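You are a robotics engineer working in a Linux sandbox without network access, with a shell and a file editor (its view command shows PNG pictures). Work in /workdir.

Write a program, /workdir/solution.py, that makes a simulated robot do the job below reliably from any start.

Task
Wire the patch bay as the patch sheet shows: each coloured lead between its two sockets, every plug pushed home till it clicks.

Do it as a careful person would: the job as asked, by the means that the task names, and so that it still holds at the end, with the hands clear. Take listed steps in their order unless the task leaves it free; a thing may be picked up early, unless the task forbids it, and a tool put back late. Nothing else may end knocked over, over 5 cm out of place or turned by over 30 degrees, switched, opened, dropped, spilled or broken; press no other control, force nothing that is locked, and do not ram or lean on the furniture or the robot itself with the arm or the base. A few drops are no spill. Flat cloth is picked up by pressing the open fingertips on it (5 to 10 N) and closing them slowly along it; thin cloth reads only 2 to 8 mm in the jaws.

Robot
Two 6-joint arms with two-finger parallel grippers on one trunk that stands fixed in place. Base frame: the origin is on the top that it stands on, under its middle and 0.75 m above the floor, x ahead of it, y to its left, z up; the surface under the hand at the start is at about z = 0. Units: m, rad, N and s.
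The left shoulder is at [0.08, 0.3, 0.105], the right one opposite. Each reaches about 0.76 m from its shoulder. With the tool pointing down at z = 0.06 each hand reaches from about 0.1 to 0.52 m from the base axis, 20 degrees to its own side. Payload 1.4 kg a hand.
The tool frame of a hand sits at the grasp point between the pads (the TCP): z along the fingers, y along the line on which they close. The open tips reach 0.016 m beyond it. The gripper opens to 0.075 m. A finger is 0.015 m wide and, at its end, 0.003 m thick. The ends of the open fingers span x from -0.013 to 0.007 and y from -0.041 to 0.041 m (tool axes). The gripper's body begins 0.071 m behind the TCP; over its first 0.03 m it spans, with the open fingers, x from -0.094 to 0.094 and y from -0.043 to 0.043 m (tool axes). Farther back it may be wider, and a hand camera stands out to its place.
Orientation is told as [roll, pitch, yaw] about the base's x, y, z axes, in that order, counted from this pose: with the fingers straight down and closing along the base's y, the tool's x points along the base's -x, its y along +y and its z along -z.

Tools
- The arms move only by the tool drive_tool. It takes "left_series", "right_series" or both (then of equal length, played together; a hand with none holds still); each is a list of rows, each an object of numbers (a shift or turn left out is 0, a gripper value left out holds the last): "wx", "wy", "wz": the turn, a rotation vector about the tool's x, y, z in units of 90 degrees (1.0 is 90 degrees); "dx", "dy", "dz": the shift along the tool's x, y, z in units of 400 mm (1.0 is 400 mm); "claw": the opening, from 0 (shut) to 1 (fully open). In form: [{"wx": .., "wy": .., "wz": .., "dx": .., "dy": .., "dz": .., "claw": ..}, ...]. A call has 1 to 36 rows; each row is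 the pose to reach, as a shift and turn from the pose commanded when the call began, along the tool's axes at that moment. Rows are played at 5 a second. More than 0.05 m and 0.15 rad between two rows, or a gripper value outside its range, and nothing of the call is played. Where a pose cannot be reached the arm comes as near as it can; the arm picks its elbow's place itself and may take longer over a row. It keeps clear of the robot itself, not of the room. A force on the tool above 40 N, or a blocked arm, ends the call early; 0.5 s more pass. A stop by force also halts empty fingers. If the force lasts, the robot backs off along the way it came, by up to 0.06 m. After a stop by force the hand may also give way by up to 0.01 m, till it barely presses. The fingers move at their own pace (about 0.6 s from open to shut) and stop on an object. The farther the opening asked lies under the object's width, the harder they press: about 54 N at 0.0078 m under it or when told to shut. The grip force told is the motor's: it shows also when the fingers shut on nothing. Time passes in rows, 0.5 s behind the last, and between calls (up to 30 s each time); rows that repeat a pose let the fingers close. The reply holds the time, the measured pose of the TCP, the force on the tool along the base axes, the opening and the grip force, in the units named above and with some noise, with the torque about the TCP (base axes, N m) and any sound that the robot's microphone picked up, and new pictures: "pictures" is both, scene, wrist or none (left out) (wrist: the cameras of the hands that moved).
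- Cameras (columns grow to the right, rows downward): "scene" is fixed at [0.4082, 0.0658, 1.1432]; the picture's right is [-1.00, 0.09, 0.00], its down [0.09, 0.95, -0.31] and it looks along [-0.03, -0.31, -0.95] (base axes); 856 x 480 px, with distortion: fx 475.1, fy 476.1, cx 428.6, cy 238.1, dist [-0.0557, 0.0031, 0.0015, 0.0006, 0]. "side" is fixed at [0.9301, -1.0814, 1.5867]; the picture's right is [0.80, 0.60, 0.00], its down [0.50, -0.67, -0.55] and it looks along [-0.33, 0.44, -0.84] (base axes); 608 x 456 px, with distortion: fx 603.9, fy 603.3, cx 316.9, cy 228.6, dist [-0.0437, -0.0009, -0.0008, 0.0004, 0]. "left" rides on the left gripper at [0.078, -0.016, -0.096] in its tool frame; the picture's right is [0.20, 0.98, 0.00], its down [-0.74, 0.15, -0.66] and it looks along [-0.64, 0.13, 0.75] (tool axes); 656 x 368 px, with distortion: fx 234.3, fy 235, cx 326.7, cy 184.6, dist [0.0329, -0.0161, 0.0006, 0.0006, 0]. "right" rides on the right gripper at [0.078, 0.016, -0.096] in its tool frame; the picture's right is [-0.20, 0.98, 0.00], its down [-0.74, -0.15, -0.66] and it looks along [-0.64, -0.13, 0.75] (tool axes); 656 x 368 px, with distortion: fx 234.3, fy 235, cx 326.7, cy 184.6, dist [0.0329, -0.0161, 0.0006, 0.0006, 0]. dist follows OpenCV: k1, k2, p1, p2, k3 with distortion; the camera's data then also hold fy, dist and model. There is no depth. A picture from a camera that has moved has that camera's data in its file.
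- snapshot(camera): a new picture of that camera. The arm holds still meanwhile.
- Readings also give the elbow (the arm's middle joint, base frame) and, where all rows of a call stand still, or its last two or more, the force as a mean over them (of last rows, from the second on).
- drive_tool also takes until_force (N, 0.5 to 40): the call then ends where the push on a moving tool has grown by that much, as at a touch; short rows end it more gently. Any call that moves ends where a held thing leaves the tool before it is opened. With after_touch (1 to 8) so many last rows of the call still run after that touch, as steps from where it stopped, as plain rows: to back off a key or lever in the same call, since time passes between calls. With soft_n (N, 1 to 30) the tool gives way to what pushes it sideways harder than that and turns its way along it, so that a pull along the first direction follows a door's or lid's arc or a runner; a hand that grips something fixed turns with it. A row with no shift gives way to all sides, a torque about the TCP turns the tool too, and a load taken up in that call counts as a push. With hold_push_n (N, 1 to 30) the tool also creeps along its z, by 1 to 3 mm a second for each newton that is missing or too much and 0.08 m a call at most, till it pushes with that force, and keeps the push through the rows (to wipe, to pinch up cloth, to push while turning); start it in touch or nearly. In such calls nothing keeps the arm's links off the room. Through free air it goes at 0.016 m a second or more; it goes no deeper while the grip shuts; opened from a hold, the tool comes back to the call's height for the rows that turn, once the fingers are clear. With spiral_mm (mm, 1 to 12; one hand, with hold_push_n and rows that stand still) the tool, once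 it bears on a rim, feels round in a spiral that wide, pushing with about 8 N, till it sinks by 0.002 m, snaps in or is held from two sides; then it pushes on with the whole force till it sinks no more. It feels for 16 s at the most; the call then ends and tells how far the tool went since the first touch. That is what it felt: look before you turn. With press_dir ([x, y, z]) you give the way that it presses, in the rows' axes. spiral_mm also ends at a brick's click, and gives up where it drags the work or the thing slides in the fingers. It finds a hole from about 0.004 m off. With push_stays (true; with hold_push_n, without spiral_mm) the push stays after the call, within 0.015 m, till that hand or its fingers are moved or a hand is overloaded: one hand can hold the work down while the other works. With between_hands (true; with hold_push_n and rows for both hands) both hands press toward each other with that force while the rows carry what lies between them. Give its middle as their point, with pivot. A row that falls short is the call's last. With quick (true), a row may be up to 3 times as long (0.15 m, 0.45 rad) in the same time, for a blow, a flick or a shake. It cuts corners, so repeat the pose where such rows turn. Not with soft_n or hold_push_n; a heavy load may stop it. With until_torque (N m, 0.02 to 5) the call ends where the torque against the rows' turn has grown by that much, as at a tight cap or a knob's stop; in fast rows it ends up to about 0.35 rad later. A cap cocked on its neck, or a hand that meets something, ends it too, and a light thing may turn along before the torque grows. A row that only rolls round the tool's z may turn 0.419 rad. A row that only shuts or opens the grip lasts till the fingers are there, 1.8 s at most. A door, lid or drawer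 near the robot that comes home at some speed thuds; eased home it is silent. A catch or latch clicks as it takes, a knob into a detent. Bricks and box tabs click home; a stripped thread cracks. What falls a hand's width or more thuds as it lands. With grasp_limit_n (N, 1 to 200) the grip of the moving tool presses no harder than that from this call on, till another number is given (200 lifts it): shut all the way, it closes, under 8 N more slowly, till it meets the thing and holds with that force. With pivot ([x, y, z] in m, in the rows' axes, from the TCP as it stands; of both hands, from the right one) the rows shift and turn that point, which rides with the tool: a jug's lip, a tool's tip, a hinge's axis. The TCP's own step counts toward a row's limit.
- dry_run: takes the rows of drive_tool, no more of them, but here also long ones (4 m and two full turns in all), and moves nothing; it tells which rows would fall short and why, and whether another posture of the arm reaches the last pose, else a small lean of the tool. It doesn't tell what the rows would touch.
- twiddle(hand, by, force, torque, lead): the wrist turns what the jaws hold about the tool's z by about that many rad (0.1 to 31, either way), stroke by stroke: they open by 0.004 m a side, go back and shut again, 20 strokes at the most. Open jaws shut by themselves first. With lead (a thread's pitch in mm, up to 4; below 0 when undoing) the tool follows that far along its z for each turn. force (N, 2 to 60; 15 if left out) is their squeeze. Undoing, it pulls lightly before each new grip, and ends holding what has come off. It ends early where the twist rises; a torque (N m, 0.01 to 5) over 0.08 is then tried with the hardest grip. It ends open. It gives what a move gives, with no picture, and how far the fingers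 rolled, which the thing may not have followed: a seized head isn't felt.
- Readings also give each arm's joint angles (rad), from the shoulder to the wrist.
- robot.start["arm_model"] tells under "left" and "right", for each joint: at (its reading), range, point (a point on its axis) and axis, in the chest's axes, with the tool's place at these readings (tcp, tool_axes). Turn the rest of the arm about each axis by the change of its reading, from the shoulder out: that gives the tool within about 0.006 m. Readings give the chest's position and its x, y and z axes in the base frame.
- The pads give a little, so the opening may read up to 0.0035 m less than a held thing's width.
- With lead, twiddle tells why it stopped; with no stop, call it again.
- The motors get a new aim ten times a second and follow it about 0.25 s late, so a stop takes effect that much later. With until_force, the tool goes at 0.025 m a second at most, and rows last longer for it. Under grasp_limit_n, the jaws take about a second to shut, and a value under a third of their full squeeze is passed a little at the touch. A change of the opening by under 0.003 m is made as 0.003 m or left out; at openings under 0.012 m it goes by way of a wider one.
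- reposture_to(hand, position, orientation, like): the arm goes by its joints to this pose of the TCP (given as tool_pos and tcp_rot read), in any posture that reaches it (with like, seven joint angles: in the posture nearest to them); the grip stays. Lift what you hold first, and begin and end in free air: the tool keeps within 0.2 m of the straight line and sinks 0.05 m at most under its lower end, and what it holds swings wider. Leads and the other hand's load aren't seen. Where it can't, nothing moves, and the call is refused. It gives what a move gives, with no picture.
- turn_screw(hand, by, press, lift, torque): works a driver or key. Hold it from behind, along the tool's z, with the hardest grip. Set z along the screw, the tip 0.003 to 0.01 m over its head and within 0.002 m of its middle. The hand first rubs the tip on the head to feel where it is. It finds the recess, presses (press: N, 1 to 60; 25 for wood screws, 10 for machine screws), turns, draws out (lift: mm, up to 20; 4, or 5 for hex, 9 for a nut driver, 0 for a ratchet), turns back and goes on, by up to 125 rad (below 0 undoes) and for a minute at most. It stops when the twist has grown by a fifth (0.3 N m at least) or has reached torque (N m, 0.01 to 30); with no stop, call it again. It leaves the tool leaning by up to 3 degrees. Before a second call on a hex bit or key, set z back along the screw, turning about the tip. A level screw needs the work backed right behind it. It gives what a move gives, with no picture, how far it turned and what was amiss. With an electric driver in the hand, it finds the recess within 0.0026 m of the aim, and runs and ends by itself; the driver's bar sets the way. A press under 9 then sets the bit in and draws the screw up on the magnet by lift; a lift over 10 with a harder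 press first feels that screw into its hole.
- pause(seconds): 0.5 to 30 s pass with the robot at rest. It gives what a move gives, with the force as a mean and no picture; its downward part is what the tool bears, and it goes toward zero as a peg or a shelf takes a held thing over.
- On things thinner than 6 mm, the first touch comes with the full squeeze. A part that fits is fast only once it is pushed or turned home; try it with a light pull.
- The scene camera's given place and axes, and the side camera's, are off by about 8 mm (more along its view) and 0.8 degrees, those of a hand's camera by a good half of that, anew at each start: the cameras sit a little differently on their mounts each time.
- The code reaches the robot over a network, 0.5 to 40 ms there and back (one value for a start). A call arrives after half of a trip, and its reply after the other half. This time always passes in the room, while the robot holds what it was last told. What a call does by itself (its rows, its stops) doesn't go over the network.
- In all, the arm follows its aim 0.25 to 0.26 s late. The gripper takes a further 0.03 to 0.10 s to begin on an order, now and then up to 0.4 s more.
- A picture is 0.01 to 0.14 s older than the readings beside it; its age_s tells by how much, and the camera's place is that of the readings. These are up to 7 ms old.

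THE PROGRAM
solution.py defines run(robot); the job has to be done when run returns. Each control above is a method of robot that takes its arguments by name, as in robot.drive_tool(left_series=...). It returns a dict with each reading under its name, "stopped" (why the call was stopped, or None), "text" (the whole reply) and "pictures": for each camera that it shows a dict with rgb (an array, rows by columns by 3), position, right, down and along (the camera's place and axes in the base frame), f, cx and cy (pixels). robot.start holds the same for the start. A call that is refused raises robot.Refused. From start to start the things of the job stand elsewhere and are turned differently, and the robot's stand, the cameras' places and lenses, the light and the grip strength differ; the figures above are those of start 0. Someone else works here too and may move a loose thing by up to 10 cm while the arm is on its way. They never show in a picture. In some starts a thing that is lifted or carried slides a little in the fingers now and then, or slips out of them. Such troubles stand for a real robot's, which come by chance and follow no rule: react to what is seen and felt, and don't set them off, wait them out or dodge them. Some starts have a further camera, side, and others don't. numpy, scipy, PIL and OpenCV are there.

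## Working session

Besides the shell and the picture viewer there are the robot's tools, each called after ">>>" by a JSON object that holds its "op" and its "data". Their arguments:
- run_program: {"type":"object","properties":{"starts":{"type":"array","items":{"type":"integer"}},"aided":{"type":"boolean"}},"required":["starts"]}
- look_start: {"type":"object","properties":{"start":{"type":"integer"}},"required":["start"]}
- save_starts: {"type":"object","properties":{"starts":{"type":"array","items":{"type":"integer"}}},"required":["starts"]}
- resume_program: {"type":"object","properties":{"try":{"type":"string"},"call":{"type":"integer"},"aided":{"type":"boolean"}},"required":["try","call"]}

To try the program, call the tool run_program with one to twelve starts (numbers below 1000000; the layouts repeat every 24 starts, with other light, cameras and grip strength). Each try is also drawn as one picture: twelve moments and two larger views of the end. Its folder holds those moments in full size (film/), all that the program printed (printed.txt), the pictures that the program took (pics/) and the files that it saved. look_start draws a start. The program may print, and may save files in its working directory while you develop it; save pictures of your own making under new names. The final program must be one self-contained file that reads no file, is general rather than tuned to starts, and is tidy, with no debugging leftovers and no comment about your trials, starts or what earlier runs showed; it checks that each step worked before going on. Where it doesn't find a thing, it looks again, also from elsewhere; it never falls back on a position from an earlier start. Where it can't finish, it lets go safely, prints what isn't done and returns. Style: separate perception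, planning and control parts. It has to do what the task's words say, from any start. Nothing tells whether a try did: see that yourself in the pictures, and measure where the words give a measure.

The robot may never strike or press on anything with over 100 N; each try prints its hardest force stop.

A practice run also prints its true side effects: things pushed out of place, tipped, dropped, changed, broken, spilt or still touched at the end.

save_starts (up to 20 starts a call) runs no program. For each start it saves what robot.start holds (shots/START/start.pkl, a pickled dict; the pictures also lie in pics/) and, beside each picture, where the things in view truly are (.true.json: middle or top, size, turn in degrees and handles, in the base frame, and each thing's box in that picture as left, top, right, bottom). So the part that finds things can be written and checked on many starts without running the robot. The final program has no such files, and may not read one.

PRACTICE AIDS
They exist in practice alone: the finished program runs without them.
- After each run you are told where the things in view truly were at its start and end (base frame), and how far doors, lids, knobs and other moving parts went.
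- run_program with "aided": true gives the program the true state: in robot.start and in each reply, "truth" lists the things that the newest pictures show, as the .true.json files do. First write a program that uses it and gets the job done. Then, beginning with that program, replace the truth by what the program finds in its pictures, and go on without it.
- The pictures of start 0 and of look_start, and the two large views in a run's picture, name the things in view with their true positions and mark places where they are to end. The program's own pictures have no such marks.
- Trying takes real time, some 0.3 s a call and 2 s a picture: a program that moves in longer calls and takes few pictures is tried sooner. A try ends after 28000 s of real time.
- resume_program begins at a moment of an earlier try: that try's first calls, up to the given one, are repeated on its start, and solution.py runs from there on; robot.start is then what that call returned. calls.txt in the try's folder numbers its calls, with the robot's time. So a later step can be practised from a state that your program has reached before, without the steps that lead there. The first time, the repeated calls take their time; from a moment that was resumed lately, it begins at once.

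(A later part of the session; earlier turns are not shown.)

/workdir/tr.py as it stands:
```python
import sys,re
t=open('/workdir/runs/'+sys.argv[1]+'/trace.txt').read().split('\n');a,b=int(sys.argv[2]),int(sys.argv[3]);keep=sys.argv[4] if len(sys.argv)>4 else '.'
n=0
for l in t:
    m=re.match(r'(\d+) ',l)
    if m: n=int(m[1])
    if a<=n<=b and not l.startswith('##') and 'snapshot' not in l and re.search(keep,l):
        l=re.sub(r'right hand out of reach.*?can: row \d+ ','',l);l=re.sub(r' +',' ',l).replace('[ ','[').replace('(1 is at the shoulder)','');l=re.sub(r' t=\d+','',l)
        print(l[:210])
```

>>> {"op": "run_program", "data": {"starts": [3000,3002,3004,3008,3013,3014,3015,3016,3017,3018,3020,3021], "aided": true}}

```text
start 3000: the program ran to its end; ended at 658 s after 446 calls; force stops 0; side effects: none; picture: runs/046_start3000/film.png
truly, at the start (base frame, m): purple patch lead middle [0.471, -0.582, 0.0]; purple jack plug middle [0.386, -0.638, 0.007], turned 109.0 degrees; purple jack plug middle [0.37, -0.593, 0.007], turned 109.0 degrees; yellow patch lead middle [0.346, -0.536, 0.004]; yellow jack plug middle [0.245, -0.524, 0.007], turned 69.0 degrees; yellow jack plug middle [0.262, -0.479, 0.007], turned 70.0 degrees; white patch lead middle [0.282, -0.039, 0.004]; white jack plug middle [0.205, -0.106, 0.007], turned 118.0 degrees; white jack plug middle [0.183, -0.064, 0.007], turned 118.0 degrees; blue patch lead middle [0.397, 0.014, 0.004]; blue jack plug middle [0.295, 0.008, 0.007], turned 80.0 degrees; blue jack plug middle [0.304, 0.055, 0.007], turned 79.0 degrees; orange patch lead middle [0.285, 0.09, 0.004]; orange jack plug middle [0.183, 0.075, 0.007], turned 83.0 degrees; orange jack plug middle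 [0.189, 0.122, 0.007], turned 83.0 degrees; patch sheet middle [0.11, -0.58, 0.107], turned 89.0 degrees
truly, at the end (base frame, m): purple patch lead middle [0.298, -0.208, 0.151]; purple jack plug middle [0.271, -0.226, 0.054], turned 43.0 degrees; purple jack plug middle [0.309, -0.183, 0.054], turned 39.0 degrees; yellow patch lead middle [0.303, -0.391, 0.148]; yellow jack plug middle [0.271, -0.397, 0.054], turned 25.0 degrees; yellow jack plug middle [0.309, -0.355, 0.054], turned 19.0 degrees; white patch lead middle [0.297, -0.208, 0.151]; white jack plug middle [0.271, -0.183, 0.054], turned 22.0 degrees; white jack plug middle [0.309, -0.225, 0.054], turned 21.0 degrees; blue patch lead middle [0.289, -0.384, 0.124]; blue jack plug middle [0.271, -0.311, 0.054], turned 58.0 degrees; blue jack plug middle [0.309, -0.397, 0.054], turned 35.0 degrees; orange patch lead middle [0.298, -0.263, 0.152]; orange jack plug middle [0.271, -0.269, 0.054], turned 65.0 degrees; orange jack plug middle [0.309, -0.268, 0.054], turned 50.0 degrees
bbl 93 ; sbl 134 ; bye 207 ; bor 285 ; bwh 372 ; bpu 456 ; ppu 475 ; swh 515 ; sor 553 ; sbl 581 ; sye 627 ; pbl 647 ; left []
cpu 24

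start 3002: the program ran to its end; ended at 1257 s after 842 calls; force stops 0; side effects: none; picture: runs/046_start3002/film.png
truly, at the start (base frame, m): purple patch lead middle [0.359, -0.622, 0.004]; purple jack plug middle [0.257, -0.633, 0.007], turned 83.0 degrees; purple jack plug middle [0.264, -0.585, 0.007], turned 83.0 degrees; yellow patch lead middle [0.321, -0.505, 0.004]; yellow jack plug middle [0.222, -0.528, 0.007], turned 90.0 degrees; yellow jack plug middle [0.223, -0.48, 0.007], turned 90.0 degrees; white patch lead middle [0.474, -0.066, 0.0]; white jack plug middle [0.373, -0.08, 0.007], turned 85.0 degrees; white jack plug middle [0.378, -0.032, 0.007], turned 85.0 degrees; blue patch lead middle [0.467, 0.006, 0.0]; blue jack plug middle [0.368, 0.028, 0.007], turned 64.0 degrees; blue jack plug middle [0.389, 0.071, 0.007], turned 64.0 degrees; orange patch lead middle [0.356, 0.11, 0.004]; orange jack plug middle [0.252, 0.116, 0.007], turned 67.0 degrees; orange jack plug middle [0.271, 0.161, 0.007], turned 67.0 degrees; burnt valve middle [0.2, 0.48, 0.044], turned 90.0 degrees
truly, at the end (base frame, m): purple patch lead middle [0.298, -0.208, 0.152]; purple jack plug middle [0.271, -0.226, 0.054], turned 47.0 degrees; purple jack plug middle [0.309, -0.183, 0.054], turned 54.0 degrees; yellow patch lead middle [0.3, -0.395, 0.147]; yellow jack plug middle [0.271, -0.397, 0.054], turned 59.0 degrees; yellow jack plug middle [0.309, -0.354, 0.054], turned 34.0 degrees; white patch lead middle [0.3, -0.203, 0.15]; white jack plug middle [0.271, -0.183, 0.054], turned 18.0 degrees; white jack plug middle [0.309, -0.225, 0.054], turned 37.0 degrees; blue patch lead middle [0.301, -0.355, 0.147]; blue jack plug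 middle [0.271, -0.312, 0.054], turned 37.0 degrees; blue jack plug middle [0.309, -0.397, 0.054], turned 11.0 degrees; orange patch lead middle [0.306, -0.263, 0.149]; orange jack plug middle [0.271, -0.269, 0.054], turned 62.0 degrees; orange jack plug middle [0.309, -0.268, 0.054], turned 37.0 degrees; burnt valve middle [0.2, 0.48, 0.044], turned 90.0 degrees
bbl 137 ; 179 Setback: the yellow plug would not go into its socket ; bye 250 ; rye 284 ; 294 Setback: the yellow plug would not go into its socket ; bye 417 ; rye 464 ; 380 Setback: the yellow lead would not stand on the bay ; bye 577 ; bye 746 ; sye 788 ; bor 882 ; bwh 980 ; bpu 1073 ; ppu 1091 ; swh 1128 ; sor 1163 ; sbl 1189 ; sye 1228 ; pbl 1246 ; left []
cpu 56

start 3004: the program ran to its end; ended at 696 s after 466 calls; force stops 0; side effects: none; picture: runs/046_start3004/film.png
truly, at the start (base frame, m): purple patch lead middle [0.463, -0.58, 0.002]; purple jack plug middle [0.369, -0.619, 0.007], turned 99.0 degrees; purple jack plug middle [0.361, -0.571, 0.007], turned 99.0 degrees; yellow patch lead middle [0.42, -0.49, 0.004]; yellow jack plug middle [0.323, -0.523, 0.007], turned 95.0 degrees; yellow jack plug middle [0.319, -0.475, 0.007], turned 95.0 degrees; white patch lead middle [0.246, -0.036, 0.009]; white jack plug middle [0.175, -0.109, 0.007], turned 122.0 degrees; white jack plug middle [0.15, -0.068, 0.007], turned 122.0 degrees; blue patch lead middle [0.386, -0.038, 0.004]; blue jack plug middle [0.288, -0.011, 0.007], turned 61.0 degrees; blue jack plug middle [0.311, 0.031, 0.007], turned 61.0 degrees; orange patch lead middle [0.423, 0.121, 0.004]; orange jack plug middle [0.327, 0.087, 0.007], turned 96.0 degrees; orange jack plug middle [0.322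, 0.134, 0.007], turned 96.0 degrees; patch sheet middle [0.096, -0.593, 0.107], turned 95.0 degrees
truly, at the end (base frame, m): purple patch lead middle [0.299, -0.209, 0.151]; purple jack plug middle [0.271, -0.226, 0.054], turned 54.0 degrees; purple jack plug middle [0.309, -0.183, 0.054], turned 52.0 degrees; yellow patch lead middle [0.298, -0.382, 0.151]; yellow jack plug middle [0.271, -0.398, 0.054], turned 24.0 degrees; yellow jack plug middle [0.309, -0.355, 0.054], turned 20.0 degrees; white patch lead middle [0.296, -0.199, 0.149]; white jack plug middle [0.271, -0.183, 0.054], turned 18.0 degrees; white jack plug middle [0.309, -0.225, 0.054], turned 51.0 degrees; blue patch lead middle [0.284, -0.381, 0.125]; blue jack plug middle [0.271, -0.312, 0.054], turned 58.0 degrees; blue jack plug middle [0.309, -0.397, 0.054], turned 25.0 degrees; orange patch lead middle [0.295, -0.265, 0.152]; orange jack plug middle [0.271, -0.269, 0.054], turned 64.0 degrees; orange jack plug middle [0.309, -0.268, 0.055], turned 43.0 degrees; burnt valve middle [0.2, 0.48, 0.044], turned 90.0 degrees
bbl 86 ; sbl 140 ; bye 232 ; bor 318 ; bwh 402 ; bpu 493 ; ppu 514 ; swh 555 ; sor 594 ; sbl 621 ; sye 668 ; pbl 686 ; left []
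cpu 26

start 3008: the program ran to its end; ended at 643 s after 426 calls; force stops 0; side effects: none; picture: runs/046_start3008/film.png
truly, at the start (base frame, m): purple patch lead middle [0.423, -0.526, 0.004]; purple jack plug middle [0.334, -0.576, 0.007], turned 106.0 degrees; purple jack plug middle [0.321, -0.53, 0.007], turned 106.0 degrees; yellow patch lead middle [0.382, -0.435, 0.004]; yellow jack plug middle [0.286, -0.469, 0.007], turned 96.0 degrees; yellow jack plug middle [0.281, -0.421, 0.007], turned 96.0 degrees; white patch lead middle [0.275, -0.068, 0.004]; white jack plug middle [0.175, -0.087, 0.007], turned 88.0 degrees; white jack plug middle [0.177, -0.04, 0.007], turned 88.0 degrees; blue patch lead middle [0.367, 0.101, 0.004]; blue jack plug middle [0.281, 0.046, 0.007], turned 108.0 degrees; blue jack plug middle [0.266, 0.092, 0.007], turned 108.0 degrees; orange patch lead middle [0.381, 0.198, 0.004]; orange jack plug middle [0.287, 0.159, 0.007], turned 99.0 degrees; orange jack plug middle [0.279, 0.207, 0.007], turned 99.0 degrees; patch sheet middle [0.102, -0.546, 0.107], turned 89.0 degrees
truly, at the end (base frame, m): purple patch lead middle [0.297, -0.165, 0.151]; purple jack plug middle [0.271, -0.175, 0.054], turned 43.0 degrees; purple jack plug middle [0.309, -0.132, 0.054], turned 44.0 degrees; yellow patch lead middle [0.297, -0.332, 0.152]; yellow jack plug middle [0.271, -0.348, 0.054], turned 26.0 degrees; yellow jack plug middle [0.309, -0.305, 0.054], turned 16.0 degrees; white patch lead middle [0.299, -0.152, 0.15]; white jack plug middle [0.271, -0.133, 0.054], turned 18.0 degrees; white jack plug middle [0.309, -0.175, 0.054], turned 49.0 degrees; blue patch lead middle [0.298, -0.31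, 0.145]; blue jack plug middle [0.271, -0.262, 0.054], turned 45.0 degrees; blue jack plug middle [0.309, -0.347, 0.054], turned 23.0 degrees; orange patch lead middle [0.298, -0.221, 0.151]; orange jack plug middle [0.271, -0.219, 0.054], turned 61.0 degrees; orange jack plug middle [0.309, -0.218, 0.054], turned 40.0 degrees; burnt valve middle [0.2, 0.53, 0.044], turned 90.0 degrees
bbl 103 ; bye 189 ; bor 284 ; bwh 374 ; bpu 452 ; ppu 470 ; swh 514 ; sor 552 ; sbl 579 ; sye 616 ; pbl 632 ; left []
cpu 24

start 3013: the program ran to its end; ended at 652 s after 424 calls; force stops 0; side effects: none; picture: runs/046_start3013/film.png
truly, at the start (base frame, m): purple patch lead middle [0.441, -0.583, 0.003]; purple jack plug middle [0.349, -0.626, 0.007], turned 102.0 degrees; purple jack plug middle [0.339, -0.58, 0.007], turned 102.0 degrees; yellow patch lead middle [0.441, -0.509, 0.004]; yellow jack plug middle [0.342, -0.532, 0.007], turned 90.0 degrees; yellow jack plug middle [0.342, -0.484, 0.007], turned 90.0 degrees; white patch lead middle [0.336, -0.089, 0.004]; white jack plug middle [0.234, -0.087, 0.007], turned 75.0 degrees; white jack plug middle [0.246, -0.041, 0.007], turned 75.0 degrees; blue patch lead middle [0.458, -0.006, 0.002]; blue jack plug middle [0.357, -0.009, 0.007], turned 78.0 degrees; blue jack plug middle [0.367, 0.038, 0.007], turned 78.0 degrees; orange patch lead middle [0.419, 0.208, 0.004]; orange jack plug middle [0.345, 0.138, 0.007], turned 120.0 degrees; orange jack plug middle [0.321, 0.18, 0.007], turned 120.0 degrees; patch sheet middle [0.08, -0.577, 0.107], turned 99.0 degrees
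truly, at the end (base frame, m): purple patch lead middle [0.3, -0.21, 0.151]; purple jack plug middle [0.271, -0.226, 0.054], turned 54.0 degrees; purple jack plug middle [0.309, -0.183, 0.054], turned 37.0 degrees; yellow patch lead middle [0.299, -0.385, 0.151]; yellow jack plug middle [0.271, -0.398, 0.054], turned 31.0 degrees; yellow jack plug middle [0.309, -0.355, 0.054], turned 18.0 degrees; white patch lead middle [0.3, -0.202, 0.15]; white jack plug middle [0.271, -0.183, 0.054], turned 17.0 degrees; white jack plug middle [0.309, -0.225, 0.054], turned 42.0 degrees; blue patch lead middle [0.302, -0.353, 0.145]; blue jack plug middle [0.271, -0.312, 0.054], turned 47.0 degrees; blue jack plug middle [0.309, -0.397, 0.054], turned 32.0 degrees; orange patch lead middle [0.296, -0.266, 0.152]; orange jack plug middle [0.271, -0.269, 0.054], turned 64.0 degrees; orange jack plug middle [0.309, -0.268, 0.054], turned 38.0 degrees; thumb nut middle [0.248, 0.604, 0.134], turned 90.0 degrees
bbl 104 ; bye 193 ; bor 289 ; bwh 366 ; bpu 450 ; ppu 468 ; swh 516 ; sor 551 ; sbl 582 ; sye 620 ; pbl 641 ; left []
cpu 23

start 3014: the program ran to its end; ended at 658 s after 437 calls; force stops 0; side effects: none; picture: runs/046_start3014/film.png
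truly, at the start (base frame, m): purple patch lead middle [0.381, -0.605, 0.004]; purple jack plug middle [0.281, -0.621, 0.007], turned 86.0 degrees; purple jack plug middle [0.284, -0.573, 0.007], turned 86.0 degrees; yellow patch lead middle [0.344, -0.487, 0.004]; yellow jack plug middle [0.247, -0.517, 0.007], turned 94.0 degrees; yellow jack plug middle [0.244, -0.469, 0.007], turned 94.0 degrees; white patch lead middle [0.252, -0.039, 0.004]; white jack plug middle [0.177, -0.108, 0.007], turned 118.0 degrees; white jack plug middle [0.153, -0.066, 0.007], turned 120.0 degrees; blue patch lead middle [0.473, 0.001, 0.0]; blue jack plug middle [0.372, 0.015, 0.007], turned 68.0 degrees; blue jack plug middle [0.39, 0.06, 0.007], turned 69.0 degrees; orange patch lead middle [0.365, 0.013, 0.004]; orange jack plug middle [0.269, -0.026, 0.007], turned 99.0 degrees; orange jack plug middle [0.264, 0.026, 0.007], turned 97.0 degrees; patch sheet middle [0.027, -0.557, 0.107], turned 118.0 degrees
truly, at the end (base frame, m): purple patch lead middle [0.297, -0.208, 0.152]; purple jack plug middle [0.271, -0.226, 0.054], turned 47.0 degrees; purple jack plug middle [0.309, -0.183, 0.054], turned 52.0 degrees; yellow patch lead middle [0.298, -0.382, 0.152]; yellow jack plug middle [0.271, -0.397, 0.054], turned 34.0 degrees; yellow jack plug middle [0.309, -0.354, 0.054], turned 20.0 degrees; white patch lead middle [0.299, -0.202, 0.15]; white jack plug middle [0.271, -0.183, 0.054], turned 7.0 degrees; white jack plug middle [0.309, -0.225, 0.054], turned 39.0 degrees; blue patch lead middle [0.298, -0.355, 0.148]; blue jack plug middle [0.271, -0.312, 0.054], turned 32.0 degrees; blue jack plug middle [0.309, -0.397, 0.054], turned 11.0 degrees; orange patch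 lead middle [0.297, -0.301, 0.134]; orange jack plug middle [0.271, -0.268, 0.054], turned 75.0 degrees; orange jack plug middle [0.309, -0.268, 0.054], turned 46.0 degrees; thumb nut middle [0.248, 0.604, 0.134], turned 90.0 degrees
bbl 97 ; bye 182 ; bor 261 ; por 279 ; bwh 363 ; bpu 456 ; ppu 476 ; swh 528 ; sor 567 ; sbl 593 ; sye 628 ; pbl 647 ; left []
cpu 23

start 3015: the program ran to its end; ended at 728 s after 455 calls; force stops 0; side effects: none; picture: runs/046_start3015/film.png
truly, at the start (base frame, m): purple patch lead middle [0.344, -0.578, 0.004]; purple jack plug middle [0.253, -0.623, 0.007], turned 103.0 degrees; purple jack plug middle [0.242, -0.577, 0.007], turned 103.0 degrees; yellow patch lead middle [0.402, -0.459, 0.004]; yellow jack plug middle [0.321, -0.52, 0.007], turned 114.0 degrees; yellow jack plug middle [0.302, -0.476, 0.007], turned 114.0 degrees; white patch lead middle [0.256, -0.131, 0.005]; white jack plug middle [0.152, -0.132, 0.007], turned 67.0 degrees; white jack plug middle [0.171, -0.088, 0.007], turned 67.0 degrees; blue patch lead middle [0.403, 0.038, 0.004]; blue jack plug middle [0.312, -0.007, 0.007], turned 102.0 degrees; blue jack plug middle [0.301, 0.04, 0.007], turned 102.0 degrees; orange patch lead middle [0.279, 0.079, 0.004]; orange jack plug middle [0.176, 0.084, 0.007], turned 70.0 degrees; orange jack plug middle [0.193, 0.129, 0.007], turned 70.0 degrees; burnt valve middle [0.2, 0.48, 0.044], turned 90.0 degrees
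truly, at the end (base frame, m): purple patch lead middle [0.344, -0.578, 0.004]; purple jack plug middle [0.253, -0.623, 0.007], turned 103.0 degrees; purple jack plug middle [0.242, -0.577, 0.007], turned 103.0 degrees; yellow patch lead middle [0.3, -0.358, 0.157]; yellow jack plug middle [0.27, -0.355, 0.066], turned 43.0 degrees; yellow jack plug middle [0.309, -0.355, 0.054], turned 22.0 degrees; white patch lead middle [0.317, -0.257, 0.153]; white jack plug middle [0.271, -0.269, 0.066], turned 19.0 degrees; white jack plug middle [0.309, -0.226, 0.065], turned 5.0 degrees; blue patch lead middle [0.302, -0.402, 0.157]; blue jack plug middle [0.271, -0.398, 0.066], turned 45.0 degrees; blue jack plug middle [0.309, -0.398, 0.054], turned 31.0 degrees; orange patch lead middle [0.309, -0.288, 0.156]; orange jack plug middle [0.271, -0.312, 0.068], turned 39.0 degrees; orange jack plug middle [0.309, -0.269, 0.054], turned 35.0 degrees; burnt valve middle [0.2, 0.48, 0.044], turned 90.0 degrees
bbl 105 ; bye 183 ; bor 296 ; 207 Setback: one of the orange plugs would not go home ; por 334 ; por 352 ; bwh 481 ; 322 Setback: one of the white plugs would not go home ; pwh 516 ; 346 Setback: one of the white plugs would not go home ; pwh 555 ; 372 Setback: one of the white plugs would not go home ; pwh 595 ; 395 Setback: one of the white plugs would not go home ; pwh 632 ; 417 Setback: one of the white plugs would not go home ; pwh 668 ; 446 Setback: one of the white plugs would not go home ; pwh 716 ; left ['yellow', 'orange', 'purple', 'blue', 'white']
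cpu 25

start 3016: the program ran to its end; ended at 624 s after 411 calls; force stops 0; side effects: none; picture: runs/046_start3016/film.png
truly, at the start (base frame, m): purple patch lead middle [0.373, -0.605, 0.004]; purple jack plug middle [0.273, -0.625, 0.007], turned 88.0 degrees; purple jack plug middle [0.275, -0.577, 0.007], turned 88.0 degrees; yellow patch lead middle [0.379, -0.496, 0.004]; yellow jack plug middle [0.283, -0.529, 0.007], turned 96.0 degrees; yellow jack plug middle [0.278, -0.481, 0.007], turned 96.0 degrees; white patch lead middle [0.246, -0.063, 0.004]; white jack plug middle [0.16, -0.118, 0.007], turned 109.0 degrees; white jack plug middle [0.145, -0.073, 0.007], turned 109.0 degrees; blue patch lead middle [0.343, 0.044, 0.006]; blue jack plug middle [0.246, 0.015, 0.007], turned 93.0 degrees; blue jack plug middle [0.243, 0.064, 0.007], turned 90.0 degrees; orange patch lead middle [0.278, 0.096, 0.004]; orange jack plug middle [0.179, 0.123, 0.007], turned 62.0 degrees; orange jack plug middle [0.203, 0.165, 0.007], turned 61.0 degrees; burnt valve middle [0.2, 0.48, 0.044], turned 90.0 degrees
truly, at the end (base frame, m): purple patch lead middle [0.298, -0.209, 0.152]; purple jack plug middle [0.271, -0.226, 0.054], turned 43.0 degrees; purple jack plug middle [0.309, -0.183, 0.054], turned 49.0 degrees; yellow patch lead middle [0.299, -0.384, 0.151]; yellow jack plug middle [0.271, -0.398, 0.054], turned 34.0 degrees; yellow jack plug middle [0.309, -0.355, 0.054], turned 14.0 degrees; white patch lead middle [0.299, -0.203, 0.15]; white jack plug middle [0.271, -0.183, 0.054], turned 20.0 degrees; white jack plug middle [0.309, -0.225, 0.054], turned 37.0 degrees; blue patch lead middle [0.299, -0.354, 0.147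]; blue jack plug middle [0.271, -0.312, 0.054], turned 35.0 degrees; blue jack plug middle [0.309, -0.397, 0.054], turned 21.0 degrees; orange patch lead middle [0.297, -0.267, 0.152]; orange jack plug middle [0.271, -0.269, 0.054], turned 61.0 degrees; orange jack plug middle [0.309, -0.268, 0.054], turned 35.0 degrees; burnt valve middle [0.2, 0.48, 0.044], turned 90.0 degrees
bbl 99 ; bye 179 ; bor 263 ; 179 hoist row 7 (row 7: the arm would meet the robot's body; short by 0.007 m an ; bwh 343 ; bpu 429 ; ppu 448 ; swh 490 ; sor 528 ; sbl 554 ; sye 591 ; pbl 611 ; left []
cpu 23

start 3017: the program ran to its end; ended at 610 s after 404 calls; force stops 0; side effects: none; picture: runs/046_start3017/film.png
truly, at the start (base frame, m): purple patch lead middle [0.407, -0.618, 0.004]; purple jack plug middle [0.307, -0.633, 0.007], turned 85.0 degrees; purple jack plug middle [0.311, -0.585, 0.007], turned 85.0 degrees; yellow patch lead middle [0.441, -0.481, 0.003]; yellow jack plug middle [0.354, -0.533, 0.007], turned 107.0 degrees; yellow jack plug middle [0.34, -0.487, 0.007], turned 107.0 degrees; white patch lead middle [0.307, -0.069, 0.004]; white jack plug middle [0.211, -0.105, 0.007], turned 98.0 degrees; white jack plug middle [0.205, -0.058, 0.007], turned 98.0 degrees; blue patch lead middle [0.292, 0.015, 0.004]; blue jack plug middle [0.196, -0.019, 0.007], turned 95.0 degrees; blue jack plug middle [0.192, 0.029, 0.007], turned 95.0 degrees; orange patch lead middle [0.285, 0.137, 0.004]; orange jack plug middle [0.186, 0.113, 0.007], turned 90.0 degrees; orange jack plug middle [0.185, 0.161, 0.007], turned 90.0 degrees; patch sheet middle [0.094, -0.56, 0.107], turned 86.0 degrees
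truly, at the end (base frame, m): purple patch lead middle [0.299, -0.209, 0.151]; purple jack plug middle [0.271, -0.225, 0.054], turned 45.0 degrees; purple jack plug middle [0.309, -0.183, 0.054], turned 37.0 degrees; yellow patch lead middle [0.297, -0.382, 0.152]; yellow jack plug middle [0.271, -0.398, 0.054], turned 31.0 degrees; yellow jack plug middle [0.309, -0.355, 0.054], turned 29.0 degrees; white patch lead middle [0.3, -0.202, 0.15]; white jack plug middle [0.271, -0.183, 0.054], turned 16.0 degrees; white jack plug middle [0.309, -0.225, 0.054], turned 46.0 degrees; blue patch lead middle [0.3, -0.35, 0.147]; blue jack plug middle [0.271, -0.312, 0.054], turned 34.0 degrees; blue jack plug middle [0.309, -0.397, 0.054], turned 20.0 degrees; orange patch lead middle [0.297, -0.267, 0.152]; orange jack plug middle [0.271, -0.269, 0.055], turned 65.0 degrees; orange jack plug middle [0.309, -0.268, 0.054], turned 38.0 degrees; burnt valve middle [0.2, 0.48, 0.044], turned 90.0 degrees
bbl 92 ; bye 180 ; bor 256 ; bwh 330 ; bpu 415 ; ppu 434 ; swh 474 ; sor 513 ; sbl 542 ; sye 580 ; pbl 598 ; left []
cpu 22

start 3018: the program ran to its end; ended at 683 s after 438 calls; force stops 0; side effects: none; picture: runs/046_start3018/film.png
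truly, at the start (base frame, m): purple patch lead middle [0.451, -0.66, 0.002]; purple jack plug middle [0.358, -0.619, 0.007], turned 53.0 degrees; purple jack plug middle [0.386, -0.581, 0.007], turned 53.0 degrees; yellow patch lead middle [0.394, -0.541, 0.004]; yellow jack plug middle [0.291, -0.542, 0.007], turned 74.0 degrees; yellow jack plug middle [0.304, -0.496, 0.007], turned 74.0 degrees; white patch lead middle [0.248, -0.048, 0.004]; white jack plug middle [0.167, -0.099, 0.007], turned 119.0 degrees; white jack plug middle [0.144, -0.057, 0.007], turned 119.0 degrees; blue patch lead middle [0.36, 0.058, 0.004]; blue jack plug middle [0.285, -0.011, 0.007], turned 118.0 degrees; blue jack plug middle [0.262, 0.031, 0.007], turned 118.0 degrees; orange patch lead middle [0.424, 0.169, 0.004]; orange jack plug middle [0.326, 0.141, 0.007], turned 92.0 degrees; orange jack plug middle [0.324, 0.189, 0.007], turned 92.0 degrees; burnt valve middle [0.2, 0.48, 0.044], turned 90.0 degrees
truly, at the end (base frame, m): purple patch lead middle [0.298, -0.208, 0.152]; purple jack plug middle [0.271, -0.226, 0.054], turned 46.0 degrees; purple jack plug middle [0.309, -0.183, 0.054], turned 52.0 degrees; yellow patch lead middle [0.305, -0.384, 0.149]; yellow jack plug middle [0.271, -0.398, 0.054], turned 36.0 degrees; yellow jack plug middle [0.309, -0.355, 0.054], turned 26.0 degrees; white patch lead middle [0.269, -0.235, 0.081]; white jack plug middle [0.271, -0.182, 0.054], turned 40.0 degrees; white jack plug middle [0.309, -0.225, 0.054], turned 50.0 degrees; blue patch lead middle [0.304, -0.349, 0.143]; blue jack plug middle [0.271, -0.312, 0.054], turned 41.0 degrees; blue jack plug middle [0.309, -0.397, 0.054], turned 24.0 degrees; orange patch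 lead middle [0.299, -0.265, 0.151]; orange jack plug middle [0.271, -0.269, 0.054], turned 61.0 degrees; orange jack plug middle [0.309, -0.268, 0.054], turned 37.0 degrees; burnt valve middle [0.2, 0.48, 0.044], turned 90.0 degrees
bbl 103 ; bye 190 ; bor 284 ; bwh 377 ; bpu 469 ; ppu 488 ; swh 530 ; 351 push_in row 8 (row 8: the arm would meet the robot's body; short by 0.004 m an ; sor 578 ; sbl 611 ; sye 652 ; pbl 671 ; left []
cpu 24

start 3020: the program ran to its end; ended at 636 s after 418 calls; force stops 0; side effects: none; picture: runs/046_start3020/film.png
truly, at the start (base frame, m): purple patch lead middle [0.329, -0.637, 0.004]; purple jack plug middle [0.227, -0.626, 0.007], turned 70.0 degrees; purple jack plug middle [0.244, -0.581, 0.007], turned 70.0 degrees; yellow patch lead middle [0.404, -0.515, 0.004]; yellow jack plug middle [0.302, -0.523, 0.007], turned 81.0 degrees; yellow jack plug middle [0.31, -0.475, 0.007], turned 81.0 degrees; white patch lead middle [0.25, -0.058, 0.004]; white jack plug middle [0.161, -0.108, 0.007], turned 106.0 degrees; white jack plug middle [0.148, -0.062, 0.007], turned 106.0 degrees; blue patch lead middle [0.377, -0.021, 0.004]; blue jack plug middle [0.278, 0.004, 0.007], turned 62.0 degrees; blue jack plug middle [0.301, 0.046, 0.007], turned 62.0 degrees; orange patch lead middle [0.262, 0.164, 0.004]; orange jack plug middle [0.165, 0.133, 0.007], turned 94.0 degrees; orange jack plug middle [0.162, 0.181, 0.007], turned 94.0 degrees; burnt valve middle [0.2, 0.48, 0.044], turned 90.0 degrees
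truly, at the end (base frame, m): purple patch lead middle [0.299, -0.209, 0.151]; purple jack plug middle [0.271, -0.226, 0.054], turned 42.0 degrees; purple jack plug middle [0.309, -0.183, 0.054], turned 38.0 degrees; yellow patch lead middle [0.297, -0.383, 0.152]; yellow jack plug middle [0.271, -0.397, 0.054], turned 30.0 degrees; yellow jack plug middle [0.309, -0.355, 0.054], turned 20.0 degrees; white patch lead middle [0.3, -0.201, 0.15]; white jack plug middle [0.271, -0.183, 0.054], turned 23.0 degrees; white jack plug middle [0.309, -0.225, 0.054], turned 50.0 degrees; blue patch lead middle [0.297, -0.36, 0.146]; blue jack plug middle [0.271, -0.312, 0.054], turned 36.0 degrees; blue jack plug middle [0.309, -0.397, 0.054], turned 20.0 degrees; orange patch lead middle [0.296, -0.267, 0.152]; orange jack plug middle [0.271, -0.269, 0.054], turned 60.0 degrees; orange jack plug middle [0.309, -0.268, 0.054], turned 36.0 degrees; burnt valve middle [0.2, 0.48, 0.044], turned 90.0 degrees
bbl 94 ; bye 181 ; bor 263 ; bwh 346 ; bpu 437 ; ppu 458 ; swh 500 ; sor 539 ; sbl 570 ; sye 608 ; pbl 625 ; left []
cpu 23

start 3021: the program ran to its end; ended at 615 s after 417 calls; force stops 0; side effects: none; picture: runs/046_start3021/film.png
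truly, at the start (base frame, m): purple patch lead middle [0.387, -0.593, 0.004]; purple jack plug middle [0.29, -0.624, 0.007], turned 94.0 degrees; purple jack plug middle [0.287, -0.576, 0.007], turned 95.0 degrees; yellow patch lead middle [0.317, -0.522, 0.004]; yellow jack plug middle [0.216, -0.508, 0.007], turned 69.0 degrees; yellow jack plug middle [0.233, -0.463, 0.007], turned 69.0 degrees; white patch lead middle [0.276, -0.091, 0.004]; white jack plug middle [0.174, -0.099, 0.007], turned 81.0 degrees; white jack plug middle [0.181, -0.052, 0.007], turned 81.0 degrees; blue patch lead middle [0.39, 0.046, 0.004]; blue jack plug middle [0.29, 0.024, 0.007], turned 89.0 degrees; blue jack plug middle [0.291, 0.072, 0.007], turned 89.0 degrees; orange patch lead middle [0.339, 0.129, 0.004]; orange jack plug middle [0.24, 0.153, 0.007], turned 63.0 degrees; orange jack plug middle [0.262, 0.196, 0.007], turned 63.0 degrees; burnt valve middle [0.2, 0.48, 0.044], turned 90.0 degrees
truly, at the end (base frame, m): purple patch lead middle [0.298, -0.208, 0.152]; purple jack plug middle [0.271, -0.226, 0.054], turned 43.0 degrees; purple jack plug middle [0.309, -0.183, 0.054], turned 52.0 degrees; yellow patch lead middle [0.297, -0.382, 0.152]; yellow jack plug middle [0.271, -0.398, 0.054], turned 38.0 degrees; yellow jack plug middle [0.309, -0.355, 0.054], turned 17.0 degrees; white patch lead middle [0.3, -0.202, 0.15]; white jack plug middle [0.271, -0.183, 0.054], turned 21.0 degrees; white jack plug middle [0.309, -0.225, 0.054], turned 45.0 degrees; blue patch lead middle [0.297, -0.36, 0.146]; blue jack plug middle [0.271, -0.312, 0.054], turned 39.0 degrees; blue jack plug middle [0.309, -0.397, 0.054], turned 23.0 degrees; orange patch lead middle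 [0.298, -0.269, 0.152]; orange jack plug middle [0.271, -0.269, 0.054], turned 62.0 degrees; orange jack plug middle [0.309, -0.268, 0.054], turned 36.0 degrees; burnt valve middle [0.2, 0.48, 0.044], turned 90.0 degrees
bbl 95 ; bye 171 ; bor 256 ; bwh 341 ; bpu 427 ; ppu 445 ; swh 482 ; sor 519 ; sbl 548 ; sye 586 ; pbl 604 ; left []
cpu 22
```

```bash
cd /workdir; cat tt.sh; sh tt.sh 046_start3015 183 225 . 210 | cut -c1-230
```

```text
python3 tr.py $1 $2 $3 "${4:-.}" | sed 's/err \[[^]]*\] tip \[[^]]*\] [0-9]*deg;*//g; s/standing_plugs/sp/; s/lying_plugs/lp/; s/  */ /g' | cut -c1-${5:-150}
183 press.take_boot p=[307 -269 106] -44/15/0 e=[1 2 -2] w=4.5 
184 press.take_boot p=[307 -269 106] -44/15/0 e=[1 2 -2] w=24.6 
 < take_boot False
185 press.withdraw p=[264 -227 150] -44/33/-0 e=[0 0 -1] w=24.6 
 < press False
186 finish.leave p=[258 -219 228] -20/33/-0 e=[1 1 -2] w=24.6 
187 p=[258 -220 229] -20/33/-0 e=[2 1 -1] w=24.6 
CHECKPOINT 3 call 187
188 press.come_behind p=[284 -244 221] -35/40/-1 e=[3 0 1] w=31.5 
 < come_behind -44.0000
189 press.press p=[309 -268 147] -44/15/0 e=[2 1 2] w=28.5 
190 press.take_boot p=[309 -268 106] -44/15/-0 e=[2 1 1] w=24.6 
 seated_plug orange [307 -269 66]/1 1.01 T:[270 -312 68]/1 [309 -269 65]/1
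191 press.take_boot p=[306 -269 105] -44/15/-0 e=[2 1 1] w=24.6 
192 press.take_boot p=[307 -269 105] -44/15/0 e=[2 1 1] w=4.5 
193 press.take_boot p=[307 -269 105] -44/15/0 e=[2 1 1] w=24.3 
 seated_plug orange [306 -269 67]/2 1.01 T:[271 -312 68]/1 [309 -269 65]/1
194 press.take_boot p=[307 -269 105] -44/15/0 e=[2 1 1] w=4.5 
195 press.take_boot p=[307 -268 105] -44/15/0 e=[2 1 1] w=24.6 
 seated_plug orange [307 -269 66]/1 1.02 T:[271 -312 68]/1 [309 -269 64]/1
196 press.take_boot p=[306 -269 105] -44/15/0 e=[2 1 1] w=4.5 
197 press.take_boot p=[306 -268 104] -44/15/0 e=[1 1 1] w=24.6 
 < take_boot False
198 press.take_boot p=[308 -268 105] -44/15/-0 e=[1 1 -0] w=24.6 
 seated_plug orange [307 -269 67]/2 1.01 T:[271 -312 68]/1 [309 -269 64]/1
199 press.take_boot p=[308 -269 105] -44/15/-0 e=[3 1 -0] w=24.6 
200 press.take_boot p=[306 -269 105] -44/15/0 e=[1 2 -0] w=4.5 
201 press.take_boot p=[306 -269 105] -44/15/0 e=[1 2 -0] w=24.6 
 seated_plug orange [306 -269 66]/2 0.98 T:[271 -312 68]/1 [309 -269 65]/1
202 press.take_boot p=[306 -269 105] -44/15/0 e=[1 2 -0] w=4.5 
203 press.take_boot p=[306 -269 105] -44/15/0 e=[1 2 -0] w=24.6 
 seated_plug orange [306 -268 67]/2 1.00 T:[271 -312 68]/1 [309 -269 65]/1
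204 press.take_boot p=[306 -269 105] -44/15/0 e=[1 2 -0] w=4.5 
205 press.take_boot p=[306 -268 105] -44/15/0 e=[1 2 -0] w=24.6 
 < take_boot False
206 press.withdraw p=[265 -228 150] -44/33/0 e=[1 -1 -1] w=24.6 
 < press False
207 press.leave p=[258 -220 228] -20/33/-0 e=[2 0 -2] w=24.6 
208 let_go p=[257 -219 228] -20/33/-0 e=[1 1 -2] w=31.5 
209 let_go.let_go p=[257 -220 228] -20/33/-0 e=[1 1 -2] w=28.5 
210 p=[257 -220 228] -20/33/-0 e=[1 1 -2] w=28.5 
CHECKPOINT 4 call 210
211 press.come_behind p=[282 -245 220] -35/40/-0 e=[1 -0 0] w=31.5 
 < come_behind -44.0000
212 press.press p=[307 -269 144] -44/15/0 e=[-0 -0 0] w=28.5 
213 press.take_boot p=[308 -269 106] -44/15/-0 e=[1 -0 1] w=24.6 
 seated_plug orange [306 -268 67]/2 1.00 T:[271 -312 68]/1 [309 -269 65]/1
214 press.take_boot p=[307 -269 105] -44/15/-0 e=[2 -1 0] w=24.6 
215 press.take_boot p=[307 -269 104] -44/15/0 e=[2 -0 0] w=6.6 
 < take_boot True
216 press.bear_down p=[307 -268 101] -44/15/-0 e=[8 1 10] w=6.9 
217 press.bear_down p=[306 -269 97] -44/15/-0 e=[19 1 19] w=7.2 
218 press.bear_down p=[306 -268 86] -44/14/-1 e=[27 3 20] w=7.2 heard: snap
219 press.bear_down p=[308 -269 87] -44/15/-0 e=[2 -1 1] w=7.2 
220 press.bear_down p=[307 -268 86] -44/14/-1 e=[2 -0 0] w=24.3 
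221 press.withdraw p=[264 -227 151] -44/33/0 e=[0 0 -0] w=24.3 
 < press True
222 press.leave p=[258 -221 229] -20/33/-0 e=[2 -0 -1] w=24.3 
223 p=[258 -221 229] -20/33/-0 e=[2 -0 -1] w=24.3 
CHECKPOINT 5 call 223
 lp white [291 -115 7]/90 0.69 [168 -95 7]/90 0.68 T:[152 -132 7]/90 [171 -88 7]/90
 lp white [168 -91 7]/90 1.09 [149 -135 7]/90 1.06 T:[152 -132 7]/90 [171 -88 7]/90
225 take.find_lead p=[190 -114 107] 15/0/0 e=[-0 0 2] w=75.0 
```

```bash
cd /workdir && sh tt.sh 046_start3015 300 346 . 210 | cut -c1-210
```

```text
300 press.withdraw p=[262 -185 151] -44/33/-0 e=[-1 -1 0] w=24.6 
 < press False
301 finish.leave p=[257 -177 228] -12/30/-1 e=[1 -0 -2] w=24.6 
302 p=[257 -177 228] -12/30/-1 e=[1 0 -2] w=24.6 
CHECKPOINT 6 call 302
303 press.come_behind p=[282 -201 220] -28/40/-0 e=[1 -0 0] w=31.5 
 < come_behind -44.0000
304 press.press p=[306 -225 147] -44/15/0 e=[-1 1 3] w=28.5 
305 press.take_boot p=[308 -227 107] -44/15/0 e=[1 -1 2] w=24.6 
 seated_plug white [306 -226 67]/2 1.04 T:[270 -269 66]/1 [309 -226 65]/1
306 press.take_boot p=[307 -227 105] -44/15/0 e=[2 0 2] w=24.6 
307 press.take_boot p=[307 -226 106] -44/15/0 e=[2 0 2] w=4.5 
308 press.take_boot p=[307 -226 106] -44/15/0 e=[2 0 2] w=24.6 
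 seated_plug white [306 -226 67]/2 1.00 T:[271 -269 66]/1 [309 -226 65]/1
309 press.take_boot p=[307 -227 106] -44/15/0 e=[2 0 2] w=3.3 
310 press.take_boot p=[307 -226 106] -44/15/0 e=[2 1 2] w=24.3 
 seated_plug white [306 -226 67]/3 1.00 T:[270 -269 66]/2 [309 -226 65]/1
311 press.take_boot p=[306 -227 105] -44/15/1 e=[2 0 2] w=24.3 
312 press.take_boot p=[307 -226 105] -44/15/1 e=[4 1 2] w=4.5 
313 press.take_boot p=[307 -227 105] -44/15/1 e=[3 1 2] w=24.3 
 < take_boot False
314 press.take_boot p=[307 -225 106] -44/15/0 e=[0 1 1] w=24.3 
 seated_plug white [306 -226 67]/2 1.01 T:[270 -269 66]/2 [309 -226 65]/1
315 press.take_boot p=[307 -226 106] -44/15/0 e=[0 -0 1] w=4.5 
316 press.take_boot p=[307 -226 106] -44/15/0 e=[0 -0 1] w=24.6 
 seated_plug white [306 -226 67]/2 1.01 T:[270 -269 66]/2 [309 -226 65]/1
317 press.take_boot p=[307 -226 106] -44/15/0 e=[0 -0 1] w=4.5 
318 press.take_boot p=[307 -226 106] -44/15/0 e=[0 -0 1] w=24.6 
 seated_plug white [306 -226 67]/2 1.01 T:[270 -269 66]/1 [309 -226 65]/1
319 press.take_boot p=[307 -226 106] -44/15/0 e=[0 -0 1] w=3.3 
320 press.take_boot p=[307 -226 106] -44/15/0 e=[0 -0 1] w=24.3 
 < take_boot False
321 press.withdraw p=[263 -185 150] -44/33/-0 e=[0 -1 -1] w=24.3 
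 < press False
322 press.leave p=[257 -177 228] -12/30/-0 e=[1 1 -2] w=24.3 
323 let_go p=[257 -177 229] -12/30/-0 e=[1 0 -1] w=31.2 
324 let_go.let_go p=[257 -177 229] -12/30/-0 e=[1 0 -1] w=28.2 
325 p=[257 -177 229] -12/30/-0 e=[1 0 -1] w=28.2 
CHECKPOINT 7 call 325
326 press.come_behind p=[282 -201 221] -28/40/-0 e=[1 0 1] w=31.2 
 < come_behind -44.0000
327 press.press p=[306 -225 145] -44/15/-0 e=[-1 1 1] w=28.2 
328 press.take_boot p=[308 -226 106] -44/15/0 e=[1 0 1] w=24.3 
 seated_plug white [306 -226 67]/2 1.04 T:[270 -269 66]/1 [309 -226 65]/1
329 press.take_boot p=[307 -227 105] -44/15/0 e=[2 0 1] w=24.3 
330 press.take_boot p=[307 -227 105] -44/15/0 e=[2 0 1] w=4.5 
331 press.take_boot p=[307 -227 105] -44/15/0 e=[2 0 1] w=24.6 
 seated_plug white [306 -226 67]/2 1.01 T:[270 -269 66]/1 [309 -226 65]/1
332 press.take_boot p=[307 -226 105] -44/15/0 e=[2 1 1] w=4.5 
333 press.take_boot p=[307 -226 105] -44/15/0 e=[2 1 1] w=24.6 
 seated_plug white [306 -226 67]/2 1.02 T:[270 -269 66]/1 [309 -226 65]/1
334 press.take_boot p=[307 -227 105] -44/15/0 e=[2 0 1] w=4.5 
335 press.take_boot p=[307 -227 105] -44/15/0 e=[2 0 1] w=24.6 
 < take_boot False
336 press.take_boot p=[308 -226 105] -44/15/0 e=[1 0 0] w=24.6 
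 seated_plug white [306 -225 67]/2 1.03 T:[270 -269 66]/1 [309 -226 65]/1
337 press.take_boot p=[307 -226 105] -44/15/0 e=[3 1 0] w=24.6 
338 press.take_boot p=[307 -226 106] -44/15/1 e=[4 1 1] w=24.6 
339 press.take_boot p=[306 -225 105] -44/15/0 e=[3 2 0] w=4.5 
340 press.take_boot p=[306 -226 105] -44/15/0 e=[3 1 0] w=24.6 
 seated_plug white [306 -226 67]/2 1.00 T:[270 -269 66]/1 [309 -226 65]/1
341 press.take_boot p=[306 -226 105] -44/15/0 e=[3 1 0] w=4.5 
342 press.take_boot p=[306 -226 105] -44/15/0 e=[3 1 0] w=24.6 
 seated_plug white [306 -226 67]/2 0.99 T:[271 -269 66]/1 [309 -226 65]/1
343 press.take_boot p=[306 -226 106] -44/15/0 e=[3 1 0] w=4.5 
344 press.take_boot p=[306 -226 106] -44/15/0 e=[3 1 0] w=24.6 
 < take_boot False
345 press.withdraw p=[264 -185 151] -44/33/-0 e=[1 -1 -0] w=24.6 
 < press False
346 press.leave p=[258 -177 229] -12/30/-1 e=[1 1 -1] w=24.6 
```

```bash
cd /workdir && for d in runs/045_* runs/046_*; do echo -n "$d: "; grep -h "take_boot p=" $d/trace.txt | sed 's/.*w=\([0-9.]*\).*/\1/' | awk '$1<20{printf "%s ", $1}' | cut -c1-150; echo; done
```

```text
runs/045_start1008: 
runs/045_start1009: 
runs/045_start1010: 
runs/045_start1011: 
runs/045_start1012: 
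runs/045_start1013: 
runs/045_start1014: 
runs/045_start1016: 
runs/045_start1017: 
runs/045_start1018: 
runs/045_start1019: 
runs/045_start1020: 
runs/046_start3000: 
runs/046_start3002: 
runs/046_start3004: 
runs/046_start3008: 
runs/046_start3013: 
runs/046_start3014: 
runs/046_start3015: 
runs/046_start3016: 
runs/046_start3017: 
runs/046_start3018: 
runs/046_start3020: 
runs/046_start3021: 
```

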